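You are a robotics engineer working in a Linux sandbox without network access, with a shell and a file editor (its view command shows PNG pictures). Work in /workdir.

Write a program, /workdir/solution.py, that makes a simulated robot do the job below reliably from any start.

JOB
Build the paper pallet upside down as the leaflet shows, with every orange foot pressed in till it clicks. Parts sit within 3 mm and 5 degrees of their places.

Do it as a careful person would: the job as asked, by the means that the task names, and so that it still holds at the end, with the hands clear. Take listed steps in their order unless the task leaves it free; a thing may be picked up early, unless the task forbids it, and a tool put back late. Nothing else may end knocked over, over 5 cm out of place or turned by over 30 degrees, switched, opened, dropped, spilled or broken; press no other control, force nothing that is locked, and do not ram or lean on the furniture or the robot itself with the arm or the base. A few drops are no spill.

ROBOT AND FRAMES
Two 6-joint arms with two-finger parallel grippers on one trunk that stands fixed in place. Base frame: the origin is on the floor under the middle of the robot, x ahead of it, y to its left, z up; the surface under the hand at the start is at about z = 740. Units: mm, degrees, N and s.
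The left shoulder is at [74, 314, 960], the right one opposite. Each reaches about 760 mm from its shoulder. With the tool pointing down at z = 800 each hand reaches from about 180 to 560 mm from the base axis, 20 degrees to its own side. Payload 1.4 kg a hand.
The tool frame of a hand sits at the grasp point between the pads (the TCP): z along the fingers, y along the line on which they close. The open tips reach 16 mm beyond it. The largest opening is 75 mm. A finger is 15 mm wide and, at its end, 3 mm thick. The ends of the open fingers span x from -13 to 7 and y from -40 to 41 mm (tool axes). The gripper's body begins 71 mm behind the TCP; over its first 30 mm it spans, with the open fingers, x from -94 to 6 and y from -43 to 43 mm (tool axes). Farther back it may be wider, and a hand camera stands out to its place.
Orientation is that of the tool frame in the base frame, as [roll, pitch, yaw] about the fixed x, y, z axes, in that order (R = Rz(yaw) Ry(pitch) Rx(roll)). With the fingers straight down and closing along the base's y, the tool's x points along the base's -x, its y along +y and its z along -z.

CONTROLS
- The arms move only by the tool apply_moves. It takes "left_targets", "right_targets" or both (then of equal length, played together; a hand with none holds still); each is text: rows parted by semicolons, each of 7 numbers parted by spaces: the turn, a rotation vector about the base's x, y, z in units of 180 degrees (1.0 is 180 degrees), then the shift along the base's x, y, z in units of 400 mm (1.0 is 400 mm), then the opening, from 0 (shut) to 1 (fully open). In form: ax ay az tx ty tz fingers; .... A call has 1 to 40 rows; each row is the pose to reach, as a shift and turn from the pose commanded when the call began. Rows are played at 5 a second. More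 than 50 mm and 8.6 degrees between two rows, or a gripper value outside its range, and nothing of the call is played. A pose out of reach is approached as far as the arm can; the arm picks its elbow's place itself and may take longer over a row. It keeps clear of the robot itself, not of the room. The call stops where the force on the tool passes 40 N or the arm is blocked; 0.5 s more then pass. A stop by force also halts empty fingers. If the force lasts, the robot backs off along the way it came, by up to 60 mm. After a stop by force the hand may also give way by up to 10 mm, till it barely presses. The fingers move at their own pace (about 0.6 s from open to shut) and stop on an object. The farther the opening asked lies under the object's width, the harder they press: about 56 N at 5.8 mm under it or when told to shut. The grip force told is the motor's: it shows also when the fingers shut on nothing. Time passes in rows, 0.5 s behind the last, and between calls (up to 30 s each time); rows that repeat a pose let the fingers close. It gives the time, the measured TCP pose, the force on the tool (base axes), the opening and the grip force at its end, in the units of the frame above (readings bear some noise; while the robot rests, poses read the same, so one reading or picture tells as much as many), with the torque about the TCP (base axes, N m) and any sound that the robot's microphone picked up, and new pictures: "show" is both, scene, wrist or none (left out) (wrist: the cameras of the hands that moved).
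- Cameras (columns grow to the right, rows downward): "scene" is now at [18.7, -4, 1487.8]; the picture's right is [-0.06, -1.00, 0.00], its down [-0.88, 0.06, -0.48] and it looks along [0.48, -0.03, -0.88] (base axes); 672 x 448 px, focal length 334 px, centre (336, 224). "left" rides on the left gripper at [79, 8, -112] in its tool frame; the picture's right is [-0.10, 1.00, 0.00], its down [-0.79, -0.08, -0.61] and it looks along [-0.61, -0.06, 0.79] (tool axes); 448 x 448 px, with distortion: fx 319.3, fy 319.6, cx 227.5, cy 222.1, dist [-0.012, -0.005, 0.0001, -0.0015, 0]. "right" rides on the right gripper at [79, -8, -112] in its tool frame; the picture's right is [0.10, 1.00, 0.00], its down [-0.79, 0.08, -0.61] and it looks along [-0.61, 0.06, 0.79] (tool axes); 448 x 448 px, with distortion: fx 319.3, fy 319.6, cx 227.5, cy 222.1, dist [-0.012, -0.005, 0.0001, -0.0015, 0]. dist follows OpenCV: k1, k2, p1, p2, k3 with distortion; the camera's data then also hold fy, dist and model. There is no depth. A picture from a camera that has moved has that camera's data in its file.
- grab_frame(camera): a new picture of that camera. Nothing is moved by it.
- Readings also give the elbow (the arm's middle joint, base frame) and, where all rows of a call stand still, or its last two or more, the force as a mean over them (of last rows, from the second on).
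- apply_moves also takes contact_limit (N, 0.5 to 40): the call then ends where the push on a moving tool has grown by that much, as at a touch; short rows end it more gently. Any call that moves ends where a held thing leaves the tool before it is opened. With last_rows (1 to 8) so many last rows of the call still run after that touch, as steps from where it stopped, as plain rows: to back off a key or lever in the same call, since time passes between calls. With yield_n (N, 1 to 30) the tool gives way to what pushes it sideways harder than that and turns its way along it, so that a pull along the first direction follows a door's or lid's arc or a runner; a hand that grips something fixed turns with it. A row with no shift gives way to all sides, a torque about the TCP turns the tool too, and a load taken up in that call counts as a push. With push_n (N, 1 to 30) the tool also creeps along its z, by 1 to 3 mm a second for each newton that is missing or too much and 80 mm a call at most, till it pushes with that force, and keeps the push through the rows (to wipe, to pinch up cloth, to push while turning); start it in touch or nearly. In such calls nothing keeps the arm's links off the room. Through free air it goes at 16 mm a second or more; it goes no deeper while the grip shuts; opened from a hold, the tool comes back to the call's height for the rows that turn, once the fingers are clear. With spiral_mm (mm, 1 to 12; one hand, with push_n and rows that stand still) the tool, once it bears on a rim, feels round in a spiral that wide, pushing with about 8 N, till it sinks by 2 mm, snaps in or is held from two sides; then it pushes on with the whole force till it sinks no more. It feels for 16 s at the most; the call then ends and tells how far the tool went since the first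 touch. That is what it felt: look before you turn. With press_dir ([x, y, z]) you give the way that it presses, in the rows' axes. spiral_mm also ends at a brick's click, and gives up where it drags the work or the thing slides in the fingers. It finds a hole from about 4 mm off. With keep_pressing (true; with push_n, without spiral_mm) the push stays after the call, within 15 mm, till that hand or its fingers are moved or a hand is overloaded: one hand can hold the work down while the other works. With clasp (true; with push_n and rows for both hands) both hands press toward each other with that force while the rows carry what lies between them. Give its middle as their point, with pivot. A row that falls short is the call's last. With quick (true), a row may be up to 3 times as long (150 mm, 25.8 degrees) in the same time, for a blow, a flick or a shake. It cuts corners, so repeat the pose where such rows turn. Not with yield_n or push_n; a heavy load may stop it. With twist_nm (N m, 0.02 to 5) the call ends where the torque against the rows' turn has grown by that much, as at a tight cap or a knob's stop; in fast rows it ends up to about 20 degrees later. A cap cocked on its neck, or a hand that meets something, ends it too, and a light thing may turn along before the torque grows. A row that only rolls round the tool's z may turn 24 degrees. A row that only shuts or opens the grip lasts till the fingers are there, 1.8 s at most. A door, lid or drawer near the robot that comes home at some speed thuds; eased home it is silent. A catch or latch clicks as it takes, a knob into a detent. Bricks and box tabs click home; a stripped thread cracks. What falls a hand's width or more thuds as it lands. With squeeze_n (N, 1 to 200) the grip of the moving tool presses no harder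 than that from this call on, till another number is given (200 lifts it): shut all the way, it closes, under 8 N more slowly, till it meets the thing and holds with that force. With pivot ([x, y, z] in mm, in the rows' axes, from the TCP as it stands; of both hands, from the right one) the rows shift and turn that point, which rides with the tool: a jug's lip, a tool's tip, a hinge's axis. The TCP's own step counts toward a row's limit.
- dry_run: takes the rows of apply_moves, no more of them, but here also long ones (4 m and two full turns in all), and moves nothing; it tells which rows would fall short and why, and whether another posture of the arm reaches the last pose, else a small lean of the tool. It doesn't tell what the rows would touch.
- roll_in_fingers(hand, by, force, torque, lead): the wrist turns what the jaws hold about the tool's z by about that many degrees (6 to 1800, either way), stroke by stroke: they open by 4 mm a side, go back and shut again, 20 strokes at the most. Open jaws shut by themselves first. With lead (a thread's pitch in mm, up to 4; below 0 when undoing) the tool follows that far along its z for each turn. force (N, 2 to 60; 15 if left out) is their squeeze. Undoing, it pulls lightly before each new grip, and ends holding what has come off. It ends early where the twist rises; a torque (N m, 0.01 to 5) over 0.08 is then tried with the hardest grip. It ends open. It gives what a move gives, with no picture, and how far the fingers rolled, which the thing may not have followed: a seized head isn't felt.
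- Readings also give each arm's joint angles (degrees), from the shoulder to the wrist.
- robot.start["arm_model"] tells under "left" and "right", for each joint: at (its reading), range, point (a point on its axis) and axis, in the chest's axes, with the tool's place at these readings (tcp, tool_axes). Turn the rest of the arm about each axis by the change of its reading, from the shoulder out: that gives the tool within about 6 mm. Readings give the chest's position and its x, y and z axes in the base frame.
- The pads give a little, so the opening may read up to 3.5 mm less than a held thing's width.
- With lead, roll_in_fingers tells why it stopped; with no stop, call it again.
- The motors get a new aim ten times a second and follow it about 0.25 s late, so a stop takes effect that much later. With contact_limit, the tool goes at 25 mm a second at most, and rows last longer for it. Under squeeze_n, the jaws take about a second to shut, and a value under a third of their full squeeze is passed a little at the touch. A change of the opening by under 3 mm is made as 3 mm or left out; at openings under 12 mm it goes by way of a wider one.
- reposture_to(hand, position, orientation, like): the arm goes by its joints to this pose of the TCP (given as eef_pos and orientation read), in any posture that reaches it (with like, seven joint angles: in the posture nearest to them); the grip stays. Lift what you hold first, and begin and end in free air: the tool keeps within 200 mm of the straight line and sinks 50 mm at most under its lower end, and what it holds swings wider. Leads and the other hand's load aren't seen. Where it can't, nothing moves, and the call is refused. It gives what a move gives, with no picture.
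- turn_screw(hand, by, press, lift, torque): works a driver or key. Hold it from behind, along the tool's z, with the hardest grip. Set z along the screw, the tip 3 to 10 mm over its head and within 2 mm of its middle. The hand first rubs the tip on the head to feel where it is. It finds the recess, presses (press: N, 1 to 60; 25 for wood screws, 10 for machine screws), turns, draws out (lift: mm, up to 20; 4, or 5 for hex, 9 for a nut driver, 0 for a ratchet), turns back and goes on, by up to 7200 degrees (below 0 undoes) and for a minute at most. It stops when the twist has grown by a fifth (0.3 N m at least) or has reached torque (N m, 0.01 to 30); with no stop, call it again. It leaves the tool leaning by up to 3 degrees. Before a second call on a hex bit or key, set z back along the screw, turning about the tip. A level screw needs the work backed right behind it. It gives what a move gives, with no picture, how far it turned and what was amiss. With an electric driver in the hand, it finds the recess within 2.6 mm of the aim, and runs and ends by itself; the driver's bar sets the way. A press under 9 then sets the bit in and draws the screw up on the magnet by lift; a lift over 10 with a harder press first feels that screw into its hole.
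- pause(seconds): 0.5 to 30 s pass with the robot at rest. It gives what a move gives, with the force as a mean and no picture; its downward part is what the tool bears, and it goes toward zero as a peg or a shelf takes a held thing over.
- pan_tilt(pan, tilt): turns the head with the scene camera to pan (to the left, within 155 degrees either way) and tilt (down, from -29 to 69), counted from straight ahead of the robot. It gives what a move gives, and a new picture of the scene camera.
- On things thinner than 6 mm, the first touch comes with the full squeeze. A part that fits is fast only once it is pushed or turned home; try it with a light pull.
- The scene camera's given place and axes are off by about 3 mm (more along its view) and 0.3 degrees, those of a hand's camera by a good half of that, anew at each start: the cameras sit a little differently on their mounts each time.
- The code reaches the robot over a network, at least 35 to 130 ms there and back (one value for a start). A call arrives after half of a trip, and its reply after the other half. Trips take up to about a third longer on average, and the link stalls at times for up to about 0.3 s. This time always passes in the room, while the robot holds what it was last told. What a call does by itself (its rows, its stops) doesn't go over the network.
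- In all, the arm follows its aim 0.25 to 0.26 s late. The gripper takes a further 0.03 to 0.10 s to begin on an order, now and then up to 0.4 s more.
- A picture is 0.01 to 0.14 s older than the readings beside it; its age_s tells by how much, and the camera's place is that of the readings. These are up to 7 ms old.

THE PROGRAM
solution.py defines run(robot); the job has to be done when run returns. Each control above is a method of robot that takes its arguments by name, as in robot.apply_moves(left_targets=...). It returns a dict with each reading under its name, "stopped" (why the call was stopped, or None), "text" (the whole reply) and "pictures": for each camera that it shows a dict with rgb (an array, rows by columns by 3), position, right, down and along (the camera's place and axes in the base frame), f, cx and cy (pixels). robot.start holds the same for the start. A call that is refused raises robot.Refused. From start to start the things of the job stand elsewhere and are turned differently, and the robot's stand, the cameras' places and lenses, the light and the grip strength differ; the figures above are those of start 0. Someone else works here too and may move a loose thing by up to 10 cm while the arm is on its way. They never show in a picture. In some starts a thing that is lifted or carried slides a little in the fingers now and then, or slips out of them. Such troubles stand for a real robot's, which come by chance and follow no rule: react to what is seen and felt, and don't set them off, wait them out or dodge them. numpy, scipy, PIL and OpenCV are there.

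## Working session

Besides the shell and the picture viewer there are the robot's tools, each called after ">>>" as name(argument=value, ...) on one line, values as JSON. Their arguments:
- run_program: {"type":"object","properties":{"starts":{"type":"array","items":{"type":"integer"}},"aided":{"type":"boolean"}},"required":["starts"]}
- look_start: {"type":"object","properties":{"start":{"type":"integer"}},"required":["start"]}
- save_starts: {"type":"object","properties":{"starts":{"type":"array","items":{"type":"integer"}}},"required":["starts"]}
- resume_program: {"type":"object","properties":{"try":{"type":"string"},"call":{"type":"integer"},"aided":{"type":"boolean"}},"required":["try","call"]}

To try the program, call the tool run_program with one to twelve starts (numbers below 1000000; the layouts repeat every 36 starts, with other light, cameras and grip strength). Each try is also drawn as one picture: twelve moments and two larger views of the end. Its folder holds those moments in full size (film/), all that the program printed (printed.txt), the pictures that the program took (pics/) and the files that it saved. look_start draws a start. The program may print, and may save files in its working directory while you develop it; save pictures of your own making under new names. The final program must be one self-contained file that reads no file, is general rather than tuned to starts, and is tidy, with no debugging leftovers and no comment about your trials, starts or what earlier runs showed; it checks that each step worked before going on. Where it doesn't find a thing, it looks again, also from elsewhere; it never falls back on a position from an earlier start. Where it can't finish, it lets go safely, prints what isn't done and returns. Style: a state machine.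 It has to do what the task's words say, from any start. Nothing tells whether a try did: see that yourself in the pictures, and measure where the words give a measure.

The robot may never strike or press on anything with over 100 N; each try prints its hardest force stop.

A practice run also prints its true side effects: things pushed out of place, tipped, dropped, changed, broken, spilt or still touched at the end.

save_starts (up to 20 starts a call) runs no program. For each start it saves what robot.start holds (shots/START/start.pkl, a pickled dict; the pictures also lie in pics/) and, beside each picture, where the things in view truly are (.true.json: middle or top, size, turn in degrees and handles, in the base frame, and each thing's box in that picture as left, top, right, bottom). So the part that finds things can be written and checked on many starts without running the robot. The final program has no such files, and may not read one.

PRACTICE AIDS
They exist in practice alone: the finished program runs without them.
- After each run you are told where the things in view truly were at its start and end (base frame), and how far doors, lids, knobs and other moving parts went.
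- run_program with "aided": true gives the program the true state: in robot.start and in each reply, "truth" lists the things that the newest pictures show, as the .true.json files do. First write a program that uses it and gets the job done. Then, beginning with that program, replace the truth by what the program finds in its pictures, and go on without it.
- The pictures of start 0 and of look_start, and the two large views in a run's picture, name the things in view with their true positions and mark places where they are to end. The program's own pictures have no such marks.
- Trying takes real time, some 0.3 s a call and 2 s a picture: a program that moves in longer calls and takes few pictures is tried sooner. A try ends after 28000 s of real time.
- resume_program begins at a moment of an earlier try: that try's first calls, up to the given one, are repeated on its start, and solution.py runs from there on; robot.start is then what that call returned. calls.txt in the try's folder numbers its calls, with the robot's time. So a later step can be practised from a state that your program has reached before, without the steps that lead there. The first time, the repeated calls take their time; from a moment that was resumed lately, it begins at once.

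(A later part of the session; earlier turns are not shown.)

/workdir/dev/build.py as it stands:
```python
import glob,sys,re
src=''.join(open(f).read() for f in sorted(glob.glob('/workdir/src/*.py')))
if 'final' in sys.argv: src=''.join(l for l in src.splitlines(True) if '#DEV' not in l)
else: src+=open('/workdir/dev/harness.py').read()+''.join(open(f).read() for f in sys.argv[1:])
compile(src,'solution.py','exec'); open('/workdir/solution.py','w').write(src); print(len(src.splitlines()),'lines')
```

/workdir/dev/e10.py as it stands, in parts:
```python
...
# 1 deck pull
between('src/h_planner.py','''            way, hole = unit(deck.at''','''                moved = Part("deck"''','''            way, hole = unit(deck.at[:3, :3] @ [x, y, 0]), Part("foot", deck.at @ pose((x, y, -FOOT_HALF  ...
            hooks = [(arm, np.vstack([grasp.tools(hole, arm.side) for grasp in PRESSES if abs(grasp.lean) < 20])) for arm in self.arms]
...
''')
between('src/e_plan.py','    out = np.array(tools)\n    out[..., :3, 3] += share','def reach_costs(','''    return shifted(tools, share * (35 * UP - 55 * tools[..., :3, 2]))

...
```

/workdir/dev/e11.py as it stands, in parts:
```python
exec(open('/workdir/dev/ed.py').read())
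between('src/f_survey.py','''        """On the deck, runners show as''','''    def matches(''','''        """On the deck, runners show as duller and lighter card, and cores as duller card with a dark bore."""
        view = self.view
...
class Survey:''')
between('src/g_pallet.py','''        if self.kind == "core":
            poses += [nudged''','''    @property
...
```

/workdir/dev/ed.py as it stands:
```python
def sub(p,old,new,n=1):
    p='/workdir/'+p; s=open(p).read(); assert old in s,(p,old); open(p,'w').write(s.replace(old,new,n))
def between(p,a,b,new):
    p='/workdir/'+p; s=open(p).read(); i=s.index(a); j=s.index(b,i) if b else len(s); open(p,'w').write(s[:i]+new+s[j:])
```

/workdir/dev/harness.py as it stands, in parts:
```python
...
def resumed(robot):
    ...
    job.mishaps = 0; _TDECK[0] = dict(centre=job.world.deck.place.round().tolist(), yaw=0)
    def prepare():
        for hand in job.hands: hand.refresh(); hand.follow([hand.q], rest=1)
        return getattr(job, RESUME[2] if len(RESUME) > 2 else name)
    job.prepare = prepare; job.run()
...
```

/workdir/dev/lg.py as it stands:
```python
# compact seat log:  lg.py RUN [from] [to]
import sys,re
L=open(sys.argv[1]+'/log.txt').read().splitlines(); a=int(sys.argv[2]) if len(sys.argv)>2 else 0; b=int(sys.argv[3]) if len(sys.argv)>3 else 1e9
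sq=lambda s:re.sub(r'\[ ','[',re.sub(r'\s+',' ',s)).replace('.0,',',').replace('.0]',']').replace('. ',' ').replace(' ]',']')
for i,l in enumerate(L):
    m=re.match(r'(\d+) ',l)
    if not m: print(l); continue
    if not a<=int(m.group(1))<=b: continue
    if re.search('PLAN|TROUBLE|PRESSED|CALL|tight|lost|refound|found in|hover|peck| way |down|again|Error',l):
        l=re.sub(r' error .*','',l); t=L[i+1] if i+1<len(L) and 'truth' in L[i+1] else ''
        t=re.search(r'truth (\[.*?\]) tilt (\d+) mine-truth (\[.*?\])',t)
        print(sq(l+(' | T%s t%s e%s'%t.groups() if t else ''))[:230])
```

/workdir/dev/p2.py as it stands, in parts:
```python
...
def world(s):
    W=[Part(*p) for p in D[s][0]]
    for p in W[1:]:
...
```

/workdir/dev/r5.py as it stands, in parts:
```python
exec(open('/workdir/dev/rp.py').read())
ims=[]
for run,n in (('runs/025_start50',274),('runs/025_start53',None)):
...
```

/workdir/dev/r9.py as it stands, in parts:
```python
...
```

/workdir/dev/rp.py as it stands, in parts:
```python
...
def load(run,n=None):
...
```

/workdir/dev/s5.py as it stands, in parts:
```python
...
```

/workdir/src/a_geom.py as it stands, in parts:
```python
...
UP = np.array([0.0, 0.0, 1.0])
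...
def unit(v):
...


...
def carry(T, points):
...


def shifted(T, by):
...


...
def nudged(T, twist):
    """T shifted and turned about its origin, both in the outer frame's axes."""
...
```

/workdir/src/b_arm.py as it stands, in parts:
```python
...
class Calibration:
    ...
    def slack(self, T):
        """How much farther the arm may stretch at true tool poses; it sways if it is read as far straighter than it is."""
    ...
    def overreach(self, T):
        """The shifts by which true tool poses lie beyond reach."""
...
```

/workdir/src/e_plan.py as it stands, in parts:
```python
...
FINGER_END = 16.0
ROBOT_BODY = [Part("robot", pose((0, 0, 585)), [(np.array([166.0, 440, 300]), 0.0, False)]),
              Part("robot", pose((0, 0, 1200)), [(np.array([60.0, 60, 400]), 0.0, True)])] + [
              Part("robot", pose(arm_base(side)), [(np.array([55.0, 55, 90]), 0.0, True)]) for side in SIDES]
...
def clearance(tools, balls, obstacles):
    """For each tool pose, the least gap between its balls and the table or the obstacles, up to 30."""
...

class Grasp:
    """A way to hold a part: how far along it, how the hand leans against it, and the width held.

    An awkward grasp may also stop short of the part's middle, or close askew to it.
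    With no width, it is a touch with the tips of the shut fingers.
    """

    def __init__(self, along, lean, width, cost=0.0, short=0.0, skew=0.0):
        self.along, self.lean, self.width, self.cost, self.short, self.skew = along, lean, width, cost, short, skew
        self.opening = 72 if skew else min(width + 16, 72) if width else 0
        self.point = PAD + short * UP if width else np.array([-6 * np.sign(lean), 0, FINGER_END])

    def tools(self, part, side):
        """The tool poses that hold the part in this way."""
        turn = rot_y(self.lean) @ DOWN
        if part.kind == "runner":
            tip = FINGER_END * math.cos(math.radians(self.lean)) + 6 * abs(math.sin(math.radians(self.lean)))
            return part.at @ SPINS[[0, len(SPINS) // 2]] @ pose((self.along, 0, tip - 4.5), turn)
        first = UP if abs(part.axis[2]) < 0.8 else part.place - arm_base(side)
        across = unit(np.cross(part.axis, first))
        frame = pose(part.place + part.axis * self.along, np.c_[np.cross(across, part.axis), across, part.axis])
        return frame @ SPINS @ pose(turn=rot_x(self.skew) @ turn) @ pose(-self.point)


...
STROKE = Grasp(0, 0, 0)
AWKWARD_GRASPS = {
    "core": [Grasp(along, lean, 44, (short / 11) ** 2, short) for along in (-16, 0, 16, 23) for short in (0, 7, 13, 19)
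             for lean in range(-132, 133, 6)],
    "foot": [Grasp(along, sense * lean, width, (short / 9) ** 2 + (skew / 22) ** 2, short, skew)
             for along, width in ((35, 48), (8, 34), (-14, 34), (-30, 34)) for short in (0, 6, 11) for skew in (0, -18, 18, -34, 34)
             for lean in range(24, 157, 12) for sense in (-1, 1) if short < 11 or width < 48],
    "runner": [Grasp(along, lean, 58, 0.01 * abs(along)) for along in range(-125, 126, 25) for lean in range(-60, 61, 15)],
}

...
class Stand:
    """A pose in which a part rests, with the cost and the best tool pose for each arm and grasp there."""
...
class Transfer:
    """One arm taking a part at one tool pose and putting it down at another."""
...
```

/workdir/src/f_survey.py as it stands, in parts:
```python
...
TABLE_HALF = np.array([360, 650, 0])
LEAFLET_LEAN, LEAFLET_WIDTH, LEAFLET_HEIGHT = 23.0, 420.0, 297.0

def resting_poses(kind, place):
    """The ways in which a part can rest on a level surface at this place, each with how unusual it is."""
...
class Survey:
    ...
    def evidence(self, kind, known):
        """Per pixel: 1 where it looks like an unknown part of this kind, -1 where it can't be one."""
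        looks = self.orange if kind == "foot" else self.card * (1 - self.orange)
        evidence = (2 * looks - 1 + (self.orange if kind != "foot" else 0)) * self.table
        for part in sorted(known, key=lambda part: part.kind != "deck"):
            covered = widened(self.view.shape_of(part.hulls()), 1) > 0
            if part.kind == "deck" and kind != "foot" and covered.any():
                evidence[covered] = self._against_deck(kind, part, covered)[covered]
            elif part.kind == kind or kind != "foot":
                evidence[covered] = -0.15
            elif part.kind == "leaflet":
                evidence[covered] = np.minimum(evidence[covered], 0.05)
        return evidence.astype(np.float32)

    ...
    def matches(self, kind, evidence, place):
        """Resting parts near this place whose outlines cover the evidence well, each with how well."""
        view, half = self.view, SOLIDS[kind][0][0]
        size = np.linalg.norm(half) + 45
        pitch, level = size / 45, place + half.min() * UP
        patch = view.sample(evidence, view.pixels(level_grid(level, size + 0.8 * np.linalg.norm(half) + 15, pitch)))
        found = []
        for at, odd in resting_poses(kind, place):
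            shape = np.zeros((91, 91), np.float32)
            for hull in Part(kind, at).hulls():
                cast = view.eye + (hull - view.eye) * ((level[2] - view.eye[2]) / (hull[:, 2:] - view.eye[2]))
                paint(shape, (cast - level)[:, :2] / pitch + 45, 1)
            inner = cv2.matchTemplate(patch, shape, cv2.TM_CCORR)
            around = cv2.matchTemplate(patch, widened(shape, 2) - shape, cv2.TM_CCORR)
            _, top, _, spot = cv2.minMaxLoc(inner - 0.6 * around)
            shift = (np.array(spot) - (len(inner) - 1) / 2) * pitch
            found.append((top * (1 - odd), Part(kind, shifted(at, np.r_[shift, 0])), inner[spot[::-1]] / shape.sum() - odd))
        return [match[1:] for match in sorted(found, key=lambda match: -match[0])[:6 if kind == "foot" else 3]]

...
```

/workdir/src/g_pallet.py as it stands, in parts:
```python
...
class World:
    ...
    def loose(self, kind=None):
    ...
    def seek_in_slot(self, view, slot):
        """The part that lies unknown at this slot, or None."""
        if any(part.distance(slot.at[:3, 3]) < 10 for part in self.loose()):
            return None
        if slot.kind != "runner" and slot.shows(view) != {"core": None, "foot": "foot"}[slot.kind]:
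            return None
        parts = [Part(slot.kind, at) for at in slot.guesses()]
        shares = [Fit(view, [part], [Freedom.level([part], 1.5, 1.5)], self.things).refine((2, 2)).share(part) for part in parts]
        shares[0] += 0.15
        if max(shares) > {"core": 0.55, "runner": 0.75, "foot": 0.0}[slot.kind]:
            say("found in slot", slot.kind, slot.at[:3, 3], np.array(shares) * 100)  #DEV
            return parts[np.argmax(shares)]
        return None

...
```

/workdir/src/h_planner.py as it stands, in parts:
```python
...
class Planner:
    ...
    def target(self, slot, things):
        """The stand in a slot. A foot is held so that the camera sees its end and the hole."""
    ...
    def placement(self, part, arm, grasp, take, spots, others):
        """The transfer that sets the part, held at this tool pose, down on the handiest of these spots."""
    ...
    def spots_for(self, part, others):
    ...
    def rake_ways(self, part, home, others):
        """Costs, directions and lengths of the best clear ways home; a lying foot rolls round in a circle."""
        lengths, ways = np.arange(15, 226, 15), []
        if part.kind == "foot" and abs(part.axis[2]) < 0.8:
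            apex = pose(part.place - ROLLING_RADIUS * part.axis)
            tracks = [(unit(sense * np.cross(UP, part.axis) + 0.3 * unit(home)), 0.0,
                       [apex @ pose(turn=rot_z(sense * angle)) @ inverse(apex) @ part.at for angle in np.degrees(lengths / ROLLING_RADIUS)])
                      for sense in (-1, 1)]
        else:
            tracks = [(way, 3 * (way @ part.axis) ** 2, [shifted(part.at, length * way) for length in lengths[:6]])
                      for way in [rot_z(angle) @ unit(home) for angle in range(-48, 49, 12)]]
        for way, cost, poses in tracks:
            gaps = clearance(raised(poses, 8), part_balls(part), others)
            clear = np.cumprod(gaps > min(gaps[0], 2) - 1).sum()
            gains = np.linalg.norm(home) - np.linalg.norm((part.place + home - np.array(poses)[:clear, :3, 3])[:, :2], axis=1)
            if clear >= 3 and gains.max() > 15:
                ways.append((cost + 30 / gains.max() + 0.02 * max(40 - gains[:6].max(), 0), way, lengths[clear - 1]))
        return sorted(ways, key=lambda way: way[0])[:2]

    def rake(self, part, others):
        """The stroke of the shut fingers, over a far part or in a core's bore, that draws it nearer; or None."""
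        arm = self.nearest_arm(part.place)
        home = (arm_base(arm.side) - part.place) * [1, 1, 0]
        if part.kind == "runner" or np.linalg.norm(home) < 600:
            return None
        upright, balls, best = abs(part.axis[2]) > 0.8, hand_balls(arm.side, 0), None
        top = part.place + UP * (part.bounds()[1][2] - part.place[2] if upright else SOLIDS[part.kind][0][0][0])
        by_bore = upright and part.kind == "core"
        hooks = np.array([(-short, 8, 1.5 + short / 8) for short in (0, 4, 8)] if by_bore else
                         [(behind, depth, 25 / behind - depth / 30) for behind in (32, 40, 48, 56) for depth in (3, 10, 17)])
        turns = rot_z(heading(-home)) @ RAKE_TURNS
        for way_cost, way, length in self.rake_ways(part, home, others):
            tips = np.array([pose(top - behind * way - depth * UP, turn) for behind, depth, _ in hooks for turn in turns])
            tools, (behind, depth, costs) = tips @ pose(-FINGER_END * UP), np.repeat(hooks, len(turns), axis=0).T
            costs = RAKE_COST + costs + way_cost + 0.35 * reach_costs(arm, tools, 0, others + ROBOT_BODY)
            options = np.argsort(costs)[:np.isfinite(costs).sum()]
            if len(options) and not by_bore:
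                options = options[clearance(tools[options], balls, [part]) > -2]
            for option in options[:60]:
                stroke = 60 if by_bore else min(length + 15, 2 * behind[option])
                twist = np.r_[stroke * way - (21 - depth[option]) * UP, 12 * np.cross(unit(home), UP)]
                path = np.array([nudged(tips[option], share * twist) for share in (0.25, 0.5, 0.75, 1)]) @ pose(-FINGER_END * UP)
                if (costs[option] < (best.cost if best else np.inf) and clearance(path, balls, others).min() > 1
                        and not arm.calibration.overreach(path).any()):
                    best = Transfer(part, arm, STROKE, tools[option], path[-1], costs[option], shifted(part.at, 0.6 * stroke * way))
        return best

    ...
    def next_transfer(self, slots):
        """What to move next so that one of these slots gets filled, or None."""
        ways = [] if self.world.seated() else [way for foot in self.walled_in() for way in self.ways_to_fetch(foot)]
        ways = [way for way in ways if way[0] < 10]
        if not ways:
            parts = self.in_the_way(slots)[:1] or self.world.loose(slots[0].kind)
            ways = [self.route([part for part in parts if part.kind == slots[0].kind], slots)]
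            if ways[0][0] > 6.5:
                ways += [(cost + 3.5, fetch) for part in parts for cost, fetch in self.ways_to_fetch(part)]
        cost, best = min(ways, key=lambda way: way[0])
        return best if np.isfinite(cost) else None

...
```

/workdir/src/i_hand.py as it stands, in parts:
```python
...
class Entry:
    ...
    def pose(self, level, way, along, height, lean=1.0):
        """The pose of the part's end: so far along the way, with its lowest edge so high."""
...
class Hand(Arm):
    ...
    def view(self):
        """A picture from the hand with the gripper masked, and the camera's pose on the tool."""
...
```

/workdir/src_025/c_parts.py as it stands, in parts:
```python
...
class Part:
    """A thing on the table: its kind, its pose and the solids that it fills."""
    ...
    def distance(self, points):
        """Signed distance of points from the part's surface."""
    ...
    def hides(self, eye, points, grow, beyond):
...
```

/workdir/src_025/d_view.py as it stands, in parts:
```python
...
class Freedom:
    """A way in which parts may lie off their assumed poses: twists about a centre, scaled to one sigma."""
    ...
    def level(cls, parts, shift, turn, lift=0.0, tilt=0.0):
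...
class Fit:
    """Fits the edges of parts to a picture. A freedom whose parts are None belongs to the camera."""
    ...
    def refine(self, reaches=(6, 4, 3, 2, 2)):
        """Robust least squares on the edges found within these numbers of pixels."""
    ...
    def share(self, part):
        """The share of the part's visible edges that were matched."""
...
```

View /workdir/dev/a.png

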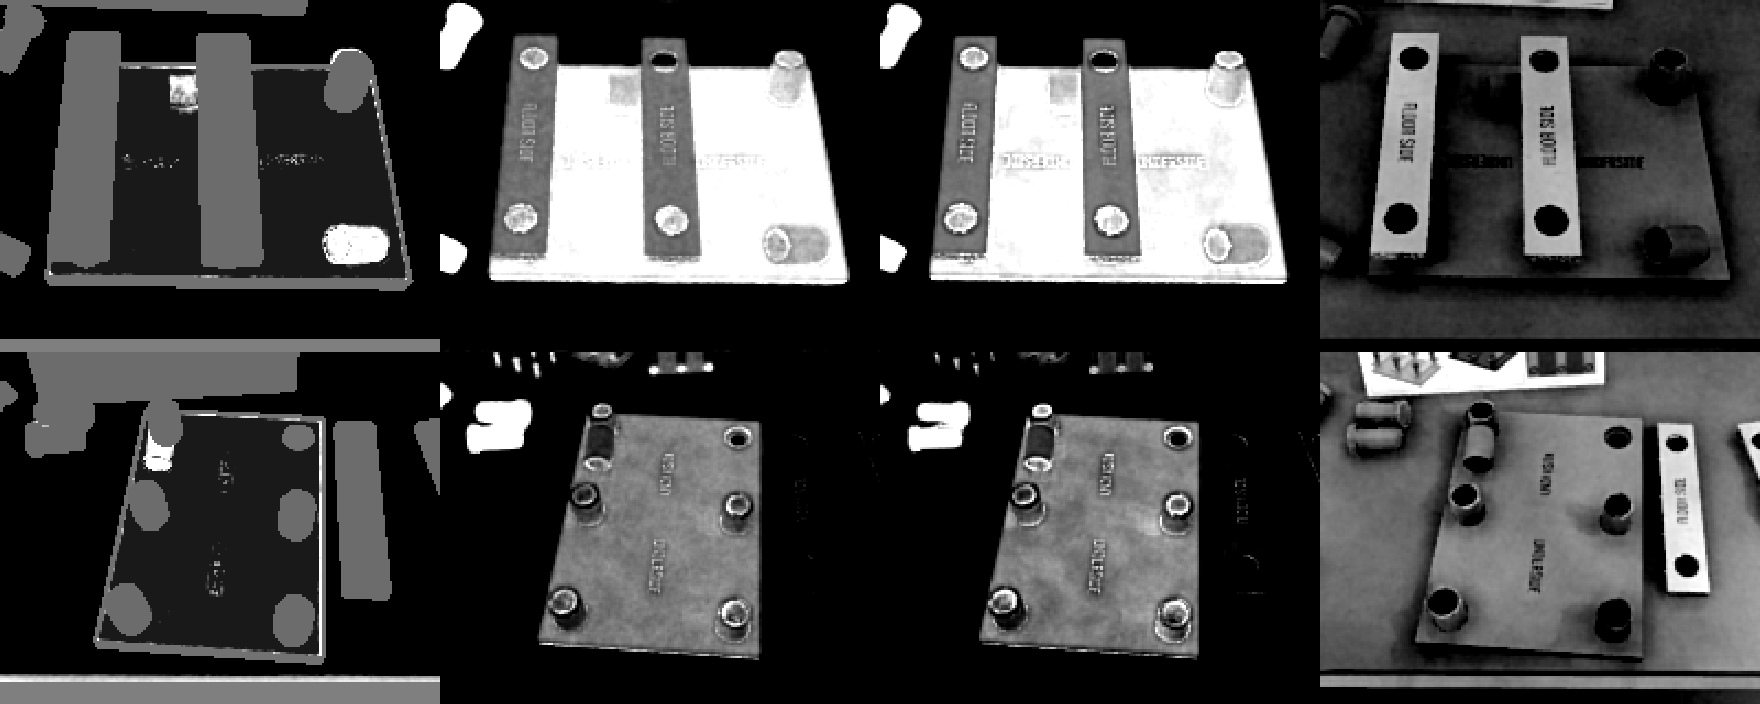

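```bash
cd /workdir && cat > dev/e12.py <<'EOF'
exec(open('/workdir/dev/ed.py').read())
sub('src/f_survey.py','''        found = []
        for at, odd in resting_poses(kind, place):''','''        taken, found = (np.abs(patch - TAKEN) < 0.01).astype(np.float32), []
        for at, odd in resting_poses(kind, place):''')
sub('src/f_survey.py','''            found.append((top * (1 - odd), Part(kind, shifted(at, np.r_[shift, 0])), inner[spot[::-1]] / shape.sum() - odd))
''','''            area = (shape * (1 - 0.6 * taken[spot[1]:spot[1] + 91, spot[0]:spot[0] + 91])).sum()
            found.append((top * (1 - odd), Part(kind, shifted(at, np.r_[shift, 0])), inner[spot[::-1]] / area - odd))
''')
sub('src/f_survey.py','evidence[covered] = -0.15','evidence[covered] = TAKEN')
sub('src/f_survey.py','''LEAFLET_LEAN, LEAF''','''TAKEN = -0.15  # The evidence of a pixel that a known thing covers.
LEAFLET_LEAN, LEAF''')
sub('src/g_pallet.py','''        if any(part.distance(slot.at[:3, 3]) < 10 for part in self.loose()):
            return None
''','''        middle = slot.at[None, :3, 3]
        if any(part.distance(middle)[0] < 10 or part.hides(view.eye, middle, 10, 0)[0] for part in self.loose()):
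            return None
''')
sub('src/g_pallet.py','''        shares = [Fit(view, [part], [Freedom.level([part], 1.5, 1.5)], self.things).refine((2, 2)).share(part) for part in parts]
        shares[0] += 0.15
''','''        fits = [Fit(view, [part], [Freedom.level([part], 1.5, 1.5)], self.things).refine((2, 2)) for part in parts]
        shares = [fit.matched[0] / max(fit.shown[0], 20) for fit in fits]
        shares[0] += 0.15
''')
EOF
python dev/e12.py && python dev/build.py && python dev/r5.py && python dev/r9.py 2>&1 | cut -c1-250
```

```text
2378 lines
274 1
(array([ 354.7 , -213.39,  782.  ]), array([0.09, 1.  , 0.  ])) 0.592016196426223
[353.0, -214.0, 784.0] 61 [(array([ 353.  , -212.04,  782.  ]), array([0.1 , 0.99, 0.  ]), np.float32(0.59)), (array([ 354.96, -212.04,  782.  ]), array([-0.1 ,  0.99,  0.  ]), np.float32(0.57)), (array([ 353.  , -212.04,  782.  ]), array([0.31, 0.95, 0.  ]), np.float32(0.57))] 0.5827607871855004
[586.0, -236.0, 784.0] 13 [(array([ 587.96, -234.04,  782.  ]), array([-0.98,  0.21,  0.  ]), np.float32(-0.32)), (array([ 582.08, -230.12,  790.  ]), array([0., 0., 1.]), np.float32(-0.24)), (array([ 591.88, -243.84,  782.  ]), array([0.98, 0.21, 0.  ]), np.float32(-0.35))] 0.0
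[565.0, -39.0, 781.0] 90 [(array([563.04, -39.  , 782.  ]), array([-0.1 ,  0.99,  0.  ]), np.float32(0.09)), (array([561.08, -39.  , 782.  ]), array([0.1 , 0.99, 0.  ]), np.float32(0.1)), (array([566.96, -42.92, 782.  ]), array([-0.31,  0.95,  0.  ]), np.float32(0.08))] 0.0
289 1
(array([545.37, 148.99, 782.  ]), array([0.99, 0.16, 0.  ])) 0.602192015940372
[545.0, 147.0, 781.0] 90 [(array([546.96, 143.08, 782.  ]), array([1., 0., 0.]), np.float32(0.38)), (array([537.16, 145.04, 790.  ]), array([0., 0., 1.]), np.float32(0.42)), (array([546.96, 143.08, 782.  ]), array([-0.98,  0.21,  0.  ]), np.float32(0.36))] 0.6031785473172107
--- runs/025_start50 201 224
deck 0.3943806814233426 1.0
lost core [365.46 -76.58 780.  ] seated 0.7488038277511959
lost core [584.74 -76.98 780.  ] seated 0.7597765363128491
lost runner [ 451.98 -351.2   748.  ] [162.] [0.]
found in slot core [584.78 -77.2  780.  ] [60.56 63.78 45.01 44.67 24.01 26.09 23.39 21.03 32.17 44.69 73.07 26.36 15.55 18.71 15.77 43.83 23.19 19.81 18.44 23.52 38.55 15.4  19.4   6.11 38.32]
found in slot core [364.78 -76.6  780.  ] [62.61 68.38 36.23 26.39 20.18 29.59 17.65 21.95 29.83 45.34 31.5  19.5  16.18 11.16 14.26 20.12 18.34 35.91 33.21 13.5  17.36 13.64 22.06 10.5  33.  ]
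found runner [495.21 -82.4  768.  ] [0. 0. 1.] 0.82
missing [0, 0, 0] loose [('runner', array([ 561., -586.,  748.]), 0), ('core', array([609., -73., 784.]), 61), ('core', array([366., -75., 790.]), 0), ('runner', array([495., -82., 768.]), 0)]
truth [([566.0, -41.0, 781.0], 90)]
--- runs/025_start50 224 224
deck 0.02188599395105939 1.0
lost core [584.41 -77.14 780.  ] seated 0.0
missing [1, 0, 0] loose [('runner', array([474., -77., 812.]), 0), ('runner', array([ 558., -584.,  748.]), 0)]
truth [([566.0, -41.0, 781.0], 90)]
--- runs/025_start50 252 274
lost core [584.41 -77.14 780.  ] seated 0.0
deck 4.322135433814424 1.0
lost core [ 362.13 -233.07  780.  ] seated 0.7552742616033752
lost core [ 581.13 -234.75  780.  ] seated 0.7959527824620574
lost runner [ 558.76 -585.79  748.  ] [162.] [0.]
found in slot core [ 581.67 -234.9   780.  ] [69.83 53.86 81.95 67.96 56.92 23.85 23.21 24.66 24.68 45.69 23.47 10.7   9.46 10.9  12.16 26.52 27.72 22.59 26.34 10.93  8.98  9.8   8.6  14.07 17.74]
found in slot core [ 361.68 -232.79  780.  ] [33.09 22.07 25.09 15.   20.31 10.61 23.48 14.05 14.29 21.75 12.5  19.5  13.1  19.96 60.54 45.79 27.81 40.93 32.74 22.59  9.2   8.91 11.89 12.83 22.36]
found runner [ 434.75 -447.07  748.  ] [0. 0. 1.] 0.92
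missing [1, 0, 0] loose [('runner', array([474., -77., 812.]), 0), ('core', array([ 584., -233.,  785.]), 15), ('core', array([ 354., -213.,  784.]), 61), ('runner', array([ 435., -447.,  748.]), 0)]
truth [([353.0, -214.0, 784.0], 61), ([586.0, -236.0, 784.0], 13), ([565.0, -39.0, 781.0], 90)]
--- runs/025_start53 289 289
deck 0.8785135400522677 1.0
found core [545.37 148.99 782.  ] [0.99 0.16 0.  ] 0.6
missing [0, 0, 0] loose [('runner', array([ 438., -479.,  748.]), 0), ('runner', array([ 473., -337.,  748.]), 0), ('runner', array([ 466., -171.,  748.]), 0), ('core', array([545., 149., 782.]), 90)]
truth [([545.0, 147.0, 781.0], 90)]
--- runs/025_start53 198 234
deck 13.7998569285146 0.8984375
lost core [585.27 -76.67 780.  ] seated 0.781132075471698
lost core [599.48 141.48 780.  ] seated 0.7582037996545767
lost runner [ 474.   -509.57  748.  ] [162.] [0.]
found in slot core [585.03 -77.94 780.  ] [44.11 32.18 35.95 12.27 13.45 26.82 22.89 20.49 11.09 27.48 90.8  40.64 45.11 20.26  6.33 26.85  5.58 21.15 43.9  19.62 19.9   6.69 14.04 31.95 41.79]
found runner [573.64  21.77 768.  ] [0. 0. 1.] 0.66
missing [1, 0, 0] loose [('runner', array([ 470., -334.,  748.]), 0), ('runner', array([ 466., -172.,  748.]), 0), ('core', array([605., -81., 784.]), 61), ('runner', array([574.,  22., 768.]), 0)]
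truth [([607.0, -77.0, 783.0], 62), ([562.0, 146.0, 781.0], 90)]
```

```bash
cd /workdir && (python dev/s5.py 0 > /tmp/s0.txt 2>&1 & python dev/s5.py 1 > /tmp/s1.txt 2>&1; wait; cat /tmp/s0.txt /tmp/s1.txt | cut -c1-220)
```

```text
026_start54 [2, 0, 4] ['core [371.0, 64.0, 780.0] off 14', 'core [382.0, -256.0, 780.0] off 240', 'core [591.0, 71.0, 780.0] off 23', 'core [596.0, -89.0, 780.0] off 25', 'core [376.0, -96.0, 780.0] off 163', 'runner [48
13 [0, 0, 0] ['foot [499.0, 225.0, 761.0] off 25']
024_start3 [0, 0, 0] ['foot [536.0, 468.0, 781.0] off 34']
025_start39 [0, 0, 0] ['foot [608.0, 474.0, 781.0] off 38']
```

```bash
cd /workdir && cat dev/p2.py dev/lib.py dev/smoke.py | cut -c1-260; python dev/lg.py runs/025_start54 | grep -E "PLAN|TROUBLE|hooked|raked|found foot|lost" | tail -40 | cut -c1-200
```

```text
exec(open('/workdir/dev/lib.py').read()); import time
D=pickle.load(open('data/worlds.pkl','rb')); SC=pickle.load(open('data/scenes.pkl','rb'))
class A:
    def __init__(s,side): s.side=side; s.calibration=Calibration(side); s.failed_poses=[]
arms=[A('left'),A('right')]
def world(s):
    W=[Part(*p) for p in D[s][0]]
    for p in W[1:]:
        t=min([t for t in SC[s]['truth'] if p.kind in t['name']],key=lambda t:np.linalg.norm(p.place-t['centre'])); p.at[:2,3]=t['centre'][:2]
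    w=World(); w.leaflet,w.deck,w.parts,w.outline=W[0],W[1],W[2:],D[s][1]; w.slots=pallet_slots(w.deck); w.deck_found=w.deck.place.copy(); return w
for s in [int(a) for a in sys.argv[1:] if a.isdigit()]:
    t0=time.time(); w=world(s); P=Planner(arms,w); out=['h%.1f'%P.hardest_slot(w.deck)]
    for k in range(4):
        t=P.deck_pull()
        if not t: break
        d=t.goal[:3,3]-w.deck.place; w.deck.at=t.goal; out.append('SHIFT%s %.1f'%(d[:2].round(),t.cost))
    for n in range(32):
        free=[x for x in w.slots if x.part is None]
        if not free: break
        free=[x for x in free if x.kind==free[0].kind]
        t=P.next_transfer(free)
        if not t: out.append('STUCK %s %s'%(free[0].kind,[(*p.place[:2].round().tolist(),round(heading(p.axis))) for p in w.loose(free[0].kind)])); break
        g=t.grasp; fetch=g not in GRASPS[t.part.kind]
        if fetch: P.fetched+=[t.part]*bool(g.width); out.append('[%d:%s%s(%d,%d)a%dl%ds%dk%d:%.1f]'%(n,t.part.kind[0],t.arm.side[0].upper(),*t.part.place[:2],g.along,g.lean,g.short,g.skew,t.cost)+'RAKE%s'%(t.goal[:2,3]-t.part.place[:2]).round()*(not g.width) i
        elif t.cost>3.9 or t.part.kind!='foot' and (t.cost>1.9 or not t.slot): out.append('%s%s%d%s:%.1f'%(t.part.kind[0],t.arm.side[0].upper(),g.lean,'' if t.slot else '^',t.cost))
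        t.part.at=t.slot.at if t.slot else t.goal
        if t.slot:
            t.slot.fill(t.part)
            if t.slot.kind=='foot' and not P.press(t.slot): out.append('NOPRESS')
    print(s,'%.0fs'%(time.time()-t0),n,' '.join(out),flush=True)
import glob,pickle,sys,json
for f in sorted(glob.glob('/workdir/src/*.py')): exec(compile(open(f).read(),f,'exec'))
np.set_printoptions(precision=2,suppress=True,linewidth=160)
VERB=False
def say(*a):
    if VERB: print(*a)
def note(*a): pass
# replays recorded replies, whatever is asked: finds plain coding slips
import runpy,pickle,sys,os,glob,json,cv2
d=os.path.abspath(sys.argv[1]); N,C=pickle.load(open(d+'/notes.pkl','rb'))
files=sorted([f for f in glob.glob(d+'/pics/*.png') if '/000_' not in f],key=lambda f:int(f.split('/')[-1].split('_')[0]))
F=dict(zip([k for k,c in enumerate(C) if c[0] in('grab_frame','pan_tilt')],files))
class Done(BaseException): pass
class Robot:
    class Refused(Exception): pass
    start=pickle.load(open('/workdir/shots/%d/start.pkl'%(int(d.split('start')[-1])%36),'rb')); n=0
    def __getattr__(s,name):
        def call(**a):
            if s.n>=min(len(C),int(sys.argv[2])): raise Done()
            k=s.n
            while k<len(C) and (C[k][0]!=name or C[k][1].get('camera')!=a.get('camera')): k+=1
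            if k>s.n+6: k=max(j for j in range(s.n) if C[j][0]==name.replace('pause','apply_moves') and C[j][1].get('camera')==a.get('camera'))
            else: s.n=k+1
            r=dict(C[k][2]); r.setdefault('stopped',None)
            if name=='grab_frame': p=json.load(open(F[k][:-3]+'json')); p['rgb']=cv2.imread(F[k])[:,:,::-1]; r['pictures']={a['camera']:p}
            return r
        return call
os.makedirs('/tmp/smoke',exist_ok=True); os.chdir('/tmp/smoke')
try: runpy.run_path('/workdir/solution.py')['run'](Robot())
except Done: print('replayed')
29 PLAN core left [345.1 197.2 770] -> [369.9 60.6 780] slot a16 l-8 s0 k0 0.1
50 PLAN core left [428.1 191.3 770] -> [374.7 -99.1 780] slot a16 l-16 s0 k0 0.3
71 PLAN core left [488.6 445.3 770] -> [589.6 68.7 780] slot a16 l-32 s0 k0 0.6
94 PLAN core left [556.1 341.7 770] -> [381.1 -258.6 780] slot a16 l-48 s0 k0 1.1
117 PLAN core left [662.3 285.9 770] -> [594.1 -90.8 780] slot a16 l-56 s0 k0 1.6
138 PLAN core left [648 181.2 770] -> [392.3 -18.1 790] a16 l-40 s0 k0 1.7
154 PLAN core right [394 -13.2 790] -> [600.8 -250.8 780] slot a16 l-24 s0 k0 0.4
179 PLAN runner right [540.3 -353.3 748] -> [479.7 65.7 812] slot a-45 l-18 s0 k0 2.1
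202 PLAN runner right [523.4 -433.2 748] -> [484.7 -94 812] slot a-45 l-18 s0 k0 1.8
233 PLAN runner right [529 -560 748.] -> [490.1 -254 812] slot a-45 l-18 s0 k0 1.8
254 PLAN foot left [352.9 430.1 761] -> [374.3 -98.4 829] slot a35 l-54 s0 k0 1.6
276 PLAN foot left [389.8 344.4 761] -> [392.5 -18.2 801] a35 l-78 s0 k0 3.8
294 PLAN foot right [392.8 -10 801] -> [381 -258.8 829] slot a35 l-12 s0 k0 0.2
314 PLAN foot left [503.8 208.5 761] -> [392.6 -19.7 801] a35 l-72 s0 k0 4.8
330 PLAN foot right [394.2 -14.8 801] -> [369.8 59.6 829] slot a35 l-18 s0 k0 0.3
354 PLAN foot left [574.2 452.6 761] -> [440 300 761.] a35 l-120 s6 k18 1.6
370 PLAN foot left [440.3 298.7 761.4] -> [590 67.7 829] slot a35 l-48 s0 k0 1.3
392 PLAN foot left [724.5 448.8 761] -> [680.7 468.4 761] a0 l0 s0 k0 2.4
403 lost foot [725.7 449.6 761] [70.] [2.]
403 PLAN foot left [682.1 466.6 761] -> [481.7 -15.4 801] a35 l36 s0 k0 3.4
419 PLAN foot right [488.3 -13.1 801] -> [600.8 -253.2 829] slot a35 l-24 s0 k0 0.6
443 PLAN foot left [773.5 203.1 761] -> [769.5 250.9 761] a0 l0 s0 k0 2.6
454 lost foot [773 203.4 761] [74.] [0.]
```

```bash
cd /workdir && python dev/lg.py runs/025_start54 436 480 | cut -c1-220 | head -50; python dev/ov.py runs/025_start54 443,445,447,449,451,452,454 1 raw 2>&1 | tail -3; cat dev/ov.py | head -20
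```

```text
437 peck 2 [-0.5 -0.7 18 0 0.4 0] [18.] [7.4 0.9 0.1] | T[601, -250, 846] t1 e[1.1 -0.7 1]
443 PLAN foot left [773.5 203.1 761] -> [769.5 250.9 761] a0 l0 s0 k0 2.6
454 lost foot [773 203.4 761] [74.] [0.]
# usage: ov.py RUNDIR calls [scale] [raw]  -> dev/a.png with fitted edges
import sys,pickle,cv2,numpy as np,glob
d=sys.argv[1]; N,C=pickle.load(open(d+'/notes.pkl','rb')); sc=float(sys.argv[3]) if len(sys.argv)>3 else .66; raw='raw' in sys.argv
idx=[]
for t in sys.argv[2].split(','):
    a=t.split('-'); idx+=list(range(int(a[0]),int(a[-1])+1))
ims=[]
files=sorted([f for f in glob.glob(d+'/pics/*.png') if '/000_' not in f],key=lambda f:int(f.split('/')[-1].split('_')[0]))
FILES=dict(zip([k+1 for k,c in enumerate(C) if c[0] in('grab_frame','pan_tilt')],files))
for i in idx:
    for f in [FILES[i]] if i in FILES else []:
        im=cv2.imread(f)
        if 'scene' in f: im=cv2.resize(im[20:330,110:560],(448,448),interpolation=cv2.INTER_CUBIC)
        im=(255*(im/255)**.75).astype(np.uint8); im=cv2.resize(im,None,fx=sc,fy=sc,interpolation=cv2.INTER_AREA if sc<1 else cv2.INTER_CUBIC).copy()
        last={n['tag']:n for n in N if n['n']==i}
        for n in last.values():
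            if n['px'] is None or raw or 'scene' in f: continue
            for p,fo,o in zip(n['px'],n['found'],n['off']):
                c=(0,0,255) if not fo else (0,255,255) if abs(o)>1 else (255,255,0) if n['tag']!='look' else (0,255,0)
                cv2.circle(im,tuple(np.round(((p+.5)*sc-.5)*8).astype(int).tolist()),8,c,-1,cv2.LINE_AA,3)
```

```bash
cd /workdir && cat > dev/e12.py <<'EOF'
exec(open('/workdir/dev/ed.py').read())
sub('src/e_plan.py','''             for lean in range(24, 157, 12) for sense in (-1, 1) if short < 11 or width < 48],
''','''             for lean in range(24, 157, 12) for sense in (-1, 1) if short < 11 or width < 48]
            + [Grasp(-34, lean, 34, 2.4 + (skew / 22) ** 2, 14, skew) for lean in range(-156, -131, 6) for skew in (0, -18, 18)],
''')
sub('src/h_planner.py','0.02 * max(40 - gains[:6].max(), 0)','0.08 * max(40 - gains[:6].max(), 0)')
sub('src/h_planner.py','''                path = np.array([nudged(tips[option], share * twist) for share in (0.25, 0.5, 0.75, 1)]) @ pose(-FINGER_END * UP)
                if (costs[option] < (best.cost if best else np.inf) and clearance(path, balls, others).min() > 1
                        and not arm.calibration.overreach(path).any()):
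                    best = Transfer(part, arm, STROKE, tools[option], path[-1], costs[option], shifted(part.at, 0.6 * stroke * way))
''','''                path = np.array([nudged(tips[option], share * twist) for share in np.linspace(0, 1, 13)]) @ pose(-FINGER_END * UP)
                askew = 0 if upright else (first_touch(path, balls, part) - part.place) @ part.axis * (part.axis @ unit(home))
                cost = costs[option] + max(askew, 0) / 12
                if (cost < (best.cost if best else np.inf) and clearance(path[3::3], balls, others).min() > 1
                        and not arm.calibration.overreach(path).any()):
                    best = Transfer(part, arm, STROKE, tools[option], path[-1], cost, shifted(part.at, 0.6 * stroke * way))
''')
sub('src/e_plan.py','''class Grasp:''','''def first_touch(tools, balls, part):
    """The middle of the ball that first meets the part as the tool goes through these poses."""
    points = np.array([carry(tool, balls[:, :3]) for tool in tools])
    gaps = part.distance(points) - balls[:, 3]
    step = np.maximum(gaps.min(axis=1), 0).argmin()
    return points[step, gaps[step].argmin()]


class Grasp:''')
sub('src/h_planner.py','''        """What to move next so that one of these slots gets filled, or None."""
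''','''        """What to move next so that one of these slots gets filled, or None."""
        fixed = [thing for thing in self.world.things if thing not in self.world.loose()]
        if not any(np.isfinite(self.target(slot, fixed).costs).any() for slot in slots):
            return None
''')
EOF
python dev/e12.py && python dev/build.py && cat > dev/r10.py <<'EOF'
exec(open('/workdir/dev/rp.py').read())
import time
job=load('runs/025_start54',443); t0=time.time()
t=job.planner.next_transfer([s for s in job.world.slots if s.part is None]); g=t.grasp
print(t.part.place,t.part.axis,t.goal[:3,3],g.along,g.lean,g.short,g.skew,g.width,t.cost,time.time()-t0)
r=job.planner.rake(t.part,[x for x in job.world.things if x is not t.part]); print(r and (r.cost,r.goal[:3,3]))
EOF
python dev/r10.py; (python dev/p2.py 0 1 3 8 10 13 14 > /tmp/p0.txt & python dev/p2.py 16 18 19 29 30 32 34 > /tmp/p1.txt; wait; cat /tmp/p0.txt /tmp/p1.txt | cut -c1-420)
```

```text
2392 lines
[773.47 203.05 761.  ] [ 0.97 -0.21  0.1 ] [769.54 250.89 761.  ] 0 0 0.0 0.0 0 5.57928014459967 1.036651849746704
(np.float64(5.57928014459967), array([769.54, 250.89, 761.  ]))
0 22s 22 h0.5 rR-36:2.8 [12:fL(661,462)a0l0s0k0:0.8]RAKE[-52. -43.] + [15:fL(764,421)a35l36s6k-18:2.7] [18:fL(764,262)a0l0s0k0:2.7]RAKE[-32.  21.] +
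1 14s 20 h1.0 [0:fL(671,154)a35l-132s0k-18:2.7] [6:cL(816,311)a0l0s0k0:3.3]RAKE[-29.  21.] cL-62:4.7 rR-45:5.0 fL30^:4.2 +
3 32s 24 h0.5 rL-36:2.8 rR-36:2.7 + + + + +
8 43s 26 h3.3 SHIFT[-40.   0.] 1.8 [0:fL(731,102)a0l0s0k0:4.0]RAKE[-11.  44.] [1:fL(719,145)a-14l-132s11k0:4.1] cL-48^:2.1 rR-36:3.0 fL-72^:4.5 fL-78^:4.9 + + [23:fL(707,313)a0l0s0k0:1.0]RAKE[-58.  -0.] +
10 22s 21 h2.6 SHIFT[-22.  33.] 0.9 [0:fL(638,279)a-30l48s6k0:2.4] cL-62:4.0 rR-18^:3.6 rR-18:2.1 fL30^:4.1 +
13 33s 27 h1.0 [0:fL(691,218)a35l48s6k-18:2.7] cL-62:3.9 rR-36:2.8 + + fL-78^:4.9 + + + +
14 24s 23 h0.5 cR-56:1.9 rR-27:2.4 rR-36:2.8 + + + + [19:fL(761,372)a0l0s0k0:2.0]RAKE[-57.  -9.] [20:fL(704,362)a0l0s0k0:1.1]RAKE[-57.  -9.] +
16 24s 21 h1.7 cR-56:2.6 rR-45:4.0 rR-18:1.9 + + + +
18 19s 21 h2.2 SHIFT[-40.  -2.] 0.5 cL-32^:1.5 rR-18:2.2 fL30^:3.9 fL-72^:4.4 + [19:fL(772,206)a-30l-132s11k0:3.3]
19 13s 20 h0.5 cR-56:3.2 rR-18:2.1 + [18:fL(762,357)a-30l-132s11k-18:3.1]
29 15s 21 h0.5 rR-18:2.1 rR0:2.2 fL-72^:4.5 + +
30 16s 21 h0.5 cL-56:4.3 rR-27:2.5 fL-54:4.4 fL-66^:4.3 fL-66^:4.5 + +
32 18s 21 h1.0 [0:fR(686,0)a35l36s6k0:2.4] cL-40^:1.7 rR-36:2.8 rR-18:1.9 +
34 31s 22 h0.5 rR-45:3.3 [13:fL(736,411)a0l0s0k0:1.6]RAKE[-47.   8.] [14:fL(688,418)a0l0s0k0:0.9]RAKE[-66.  11.] + + [19:fL(622,27)a0l0s0k0:2.2]RAKE[-3. 38.] +
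```

```bash
cd /workdir && cat >> dev/r10.py <<'EOF'
P=job.planner; W=job.world; part=t.part
st=Stand(part,P.arms,AWKWARD_GRASPS['foot'],W.things+ROBOT_BODY)
for o in np.argsort(st.costs)[:6]:
    a,g=st.options[o]; print(a.side,g.along,g.lean,g.short,g.skew,st.costs[o], a.calibration.slack(st.tools[o]))
    others=[x for x in W.things if x is not part]
    p=P.placement(part,a,g,st.tools[o],P.spots_for(part,others),others); print('  ',p and p.cost)
print(P.arms[0].calibration.x[12:18])
EOF
python dev/r10.py
```

```text
[773.47 203.05 761.  ] [ 0.97 -0.21  0.1 ] [769.54 250.89 761.  ] 0 0 0.0 0.0 0 5.57928014459967 0.9061992168426514
(np.float64(5.57928014459967), array([769.54, 250.89, 761.  ]))
left -34 -144 14 18 4.622208007848734 5.060095268318491
   1.8449738065564971
right -30 120 11 34 inf -151.1153636618086
   0.9182355485807714
right -30 -132 11 34 inf -318.32649623694067
   0.8066725137697894
right -30 132 11 34 inf -119.52348952825821
   None
right -30 -144 11 34 inf -266.76826403983296
   None
right -30 144 11 34 inf -100.45894955514916
   None
[-19.75   0.97  -0.76  -0.17  -1.07  -0.  ]
```

```bash
cd /workdir && python dev/smoke.py runs/021_start9 140 2>&1 | tail -3; cat dev/x3.py | head -8 | cut -c1-200; echo "RESUME = ('025_start54', 443)" > dev/x4.py && python dev/build.py dev/x4.py
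```

```text
Trouble: a core is not where it was
calls 133 robot s 274.3 real s 18 cpu 22
replayed

RESUME = ('025_start54', 443, 'drag')
def _drag(self):
    W = self.world; hand = self.hands[0]; part = min(W.loose('foot'), key=lambda p: -p.place[0])
    for rep, (opening, rolls, leans, depth) in enumerate([(0, (-90, 90), range(40, 80, 4), 6), (16, (0,), range(30, 70, 3), 6)]):
        others = [t for t in W.things if t is not part] + ROBOT_BODY
        def plan():
            home = unit((arm_base('left') - part.place) * [1, 1, 0])
2393 lines
```

>>> resume_program(try="025_start54", call=443, aided=true)

```text
start 54: the program ran to its end; ended at 872 s after 2 calls; force stops 0; side effects: none; picture: runs/027_start54/film.png
truly, at the start (base frame, mm): pallet deck middle [526.0, -91.0, 750.0], turned -87.0 degrees; pallet core middle [345.0, 199.0, 770.0], turned -169.0 degrees; pallet core middle [555.0, 341.0, 770.0], turned -84.0 degrees; pallet core middle [488.0, 447.0, 770.0], turned 178.0 degrees; pallet core middle [661.0, 287.0, 770.0], turned -73.0 degrees; pallet core middle [428.0, 193.0, 770.0], turned 85.0 degrees; pallet core middle [648.0, 183.0, 770.0], turned -93.0 degrees; pallet runner middle [540.0, -351.0, 748.0], turned -92.0 degrees; pallet runner middle [525.0, -431.0, 748.0], turned -90.0 degrees; pallet runner middle [531.0, -558.0, 748.0], turned 71.0 degrees; pallet foot middle [574.0, 452.0, 761.0], turned 175.0 degrees; pallet foot middle [353.0, 430.0, 761.0], turned -26.0 degrees; pallet foot middle [389.0, 346.0, 761.0], turned 99.0 degrees; pallet foot middle [725.0, 451.0, 761.0], turned 128.0 degrees; pallet foot middle [772.0, 206.0, 761.0], turned 96.0 degrees; pallet foot middle [504.0, 211.0,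 761.0], turned 146.0 degrees
truly, at the end (base frame, mm): pallet deck middle [486.0, -93.0, 750.0], turned -88.0 degrees; pallet core middle [382.0, -256.0, 780.0], turned -167.0 degrees; pallet core middle [596.0, -89.0, 780.0], turned -106.0 degrees; pallet runner middle [481.0, 68.0, 812.0], turned -88.0 degrees; pallet runner middle [486.0, -92.0, 812.0], turned -88.0 degrees; pallet runner middle [491.0, -252.0, 812.0], turned 92.0 degrees; pallet foot middle [591.0, 71.0, 791.0], turned 122.0 degrees; pallet foot middle [376.0, -95.0, 791.0], turned 164.0 degrees; pallet foot middle [382.0, -255.0, 791.0], turned 62.0 degrees; pallet foot middle [601.0, -249.0, 793.0], turned 58.0 degrees; pallet foot middle [772.0, 206.0, 761.0], turned 96.0 degrees; pallet foot middle [370.0, 63.0, 793.0], turned 38.0 degrees
recent call last):
  File "solution.py", line 2389, in run
    try: (resumed if RESUME else _run)(robot)
         ~~~~~~~~~~~~~~~~~~~~~~~~~~~~~^^^^^^^
  File "solution.py", line 2385, in resumed
    job.prepare = prepare; job.run()
                           ~~~~~~~^^
  File "solution.py", line 2134, in run
    checkpoint(self, state)  #DEV
    ~~~~~~~~~~^^^^^^^^^^^^^
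  File "solution.py", line 2372, in checkpoint
    _STATES[_N[0]] = _pickle.dumps((state.__name__, job))
                     ~~~~~~~~~~~~~^^^^^^^^^^^^^^^^^^^^^^^
AttributeError: Can't get local object 'resumed.<locals>.prepare'

calls 2 robot s 871.7 real s 1 cpu 0
```

```bash
cd /workdir && python - <<'EOF'
exec(open('/workdir/dev/ed.py').read())
sub('dev/harness.py',"    def prepare():\n","    def prepare():\n        del job.prepare\n")
EOF
python dev/build.py dev/x4.py
```

```text
2394 lines
```

>>> resume_program(try="025_start54", call=443, aided=true)

```text
start 54: the program ran to its end; ended at 1281 s after 206 calls; force stops 0; side effects: none; picture: runs/028_start54/film.png
truly, at the start (base frame, mm): pallet deck middle [526.0, -91.0, 750.0], turned -87.0 degrees; pallet core middle [345.0, 199.0, 770.0], turned -169.0 degrees; pallet core middle [555.0, 341.0, 770.0], turned -84.0 degrees; pallet core middle [488.0, 447.0, 770.0], turned 178.0 degrees; pallet core middle [661.0, 287.0, 770.0], turned -73.0 degrees; pallet core middle [428.0, 193.0, 770.0], turned 85.0 degrees; pallet core middle [648.0, 183.0, 770.0], turned -93.0 degrees; pallet runner middle [540.0, -351.0, 748.0], turned -92.0 degrees; pallet runner middle [525.0, -431.0, 748.0], turned -90.0 degrees; pallet runner middle [531.0, -558.0, 748.0], turned 71.0 degrees; pallet foot middle [574.0, 452.0, 761.0], turned 175.0 degrees; pallet foot middle [353.0, 430.0, 761.0], turned -26.0 degrees; pallet foot middle [389.0, 346.0, 761.0], turned 99.0 degrees; pallet foot middle [725.0, 451.0, 761.0], turned 128.0 degrees; pallet foot middle [772.0, 206.0, 761.0], turned 96.0 degrees; pallet foot middle [504.0, 211.0, 761.0], turned 146.0 degrees
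truly, at the end (base frame, mm): pallet deck middle [486.0, -93.0, 750.0], turned -88.0 degrees; pallet core middle [372.0, 64.0, 780.0], turned 161.0 degrees; pallet core middle [382.0, -256.0, 780.0], turned -167.0 degrees; pallet core middle [591.0, 71.0, 780.0], turned 140.0 degrees; pallet core middle [377.0, -96.0, 780.0], turned 51.0 degrees; pallet runner middle [482.0, 67.0, 812.0], turned -88.0 degrees; pallet runner middle [487.0, -92.0, 812.0], turned -88.0 degrees; pallet runner middle [493.0, -253.0, 812.0], turned 92.0 degrees; pallet foot middle [591.0, 71.0, 791.0], turned 122.0 degrees; pallet foot middle [376.0, -96.0, 791.0], turned 164.0 degrees; pallet foot middle [382.0, -256.0, 791.0], turned 62.0 degrees; pallet foot middle [602.0, -249.0, 791.0], turned 58.0 degrees; pallet foot middle [596.0, -89.0, 791.0], turned -174.0 degrees; pallet foot middle [371.0, 63.0, 791.0], turned 37.0 degrees
Trouble: a foot does not go in
Trouble: a foot does not go in
The pallet is built, and all six feet clicked.
calls 206 robot s 1280.6 real s 245 cpu 15
```

```bash
cd /workdir && python dev/lg.py runs/028_start54 | grep -E "PLAN|TROUBLE|hooked|raked|found foot|lost|PRESSED" | cut -c1-200
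```

```text
2 PLAN foot left [773.5 203.1 761] -> [769.5 250.9 761] a0 l0 s0 k0 5.6
13 lost foot [772.6 203.3 761] [74.] [0.]
13 PLAN foot left [777 275.7 761] -> [764.3 312 761] a0 l0 s0 k0 4.3
24 lost foot [778.1 276.6 761] [74.] [2.]
24 PLAN foot left [767.8 312.9 761] -> [744.1 282.8 761] a0 l0 s0 k0 2.6
35 lost foot [768.1 313.1 761] [77.] [0.]
35 PLAN foot left [741.5 268.4 761] -> [705.5 236.6 761] a0 l0 s0 k0 1.8
46 lost foot [742.7 267.8 761] [80.] [0.]
46 PLAN foot left [705.6 229.9 761] -> [654.4 186.5 761] a0 l0 s0 k0 1.5
57 lost foot [706.1 230.5 761] [79.] [0.]
57 PLAN foot left [655.6 180.2 761] -> [440 300 761.] a8 l-132 s6 k0 2.1
75 PLAN foot left [441.3 298.9 761.4] -> [594.6 -92.9 829] slot a35 l-54 s0 k0 2.9
91 TROUBLE a foot does not go in
100 PLAN foot left [440.1 300.8 761.1] -> [594.6 -92.9 829] slot a35 l-54 s0 k0 3.7
116 TROUBLE a foot does not go in
125 PLAN foot left [439.8 296.5 761.4] -> [594.6 -92.9 829] slot a35 l-54 s0 k0 4.8
159 PRESSED [589.5 68.8 791] True ['snap']
168 PRESSED [369.7 61 791] True ['snap', 'snap']
178 PRESSED [595.2 -91.1 791] True ['snap', 'snap', 'snap']
187 PRESSED [375.3 -98.9 791] True ['snap', 'snap', 'snap', 'snap']
196 PRESSED [600.9 -251 791] True ['snap', 'snap', 'snap', 'snap', 'snap']
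204 PRESSED [381 -258.8 791] True ['snap', 'snap', 'snap', 'snap', 'snap', 'snap']
```

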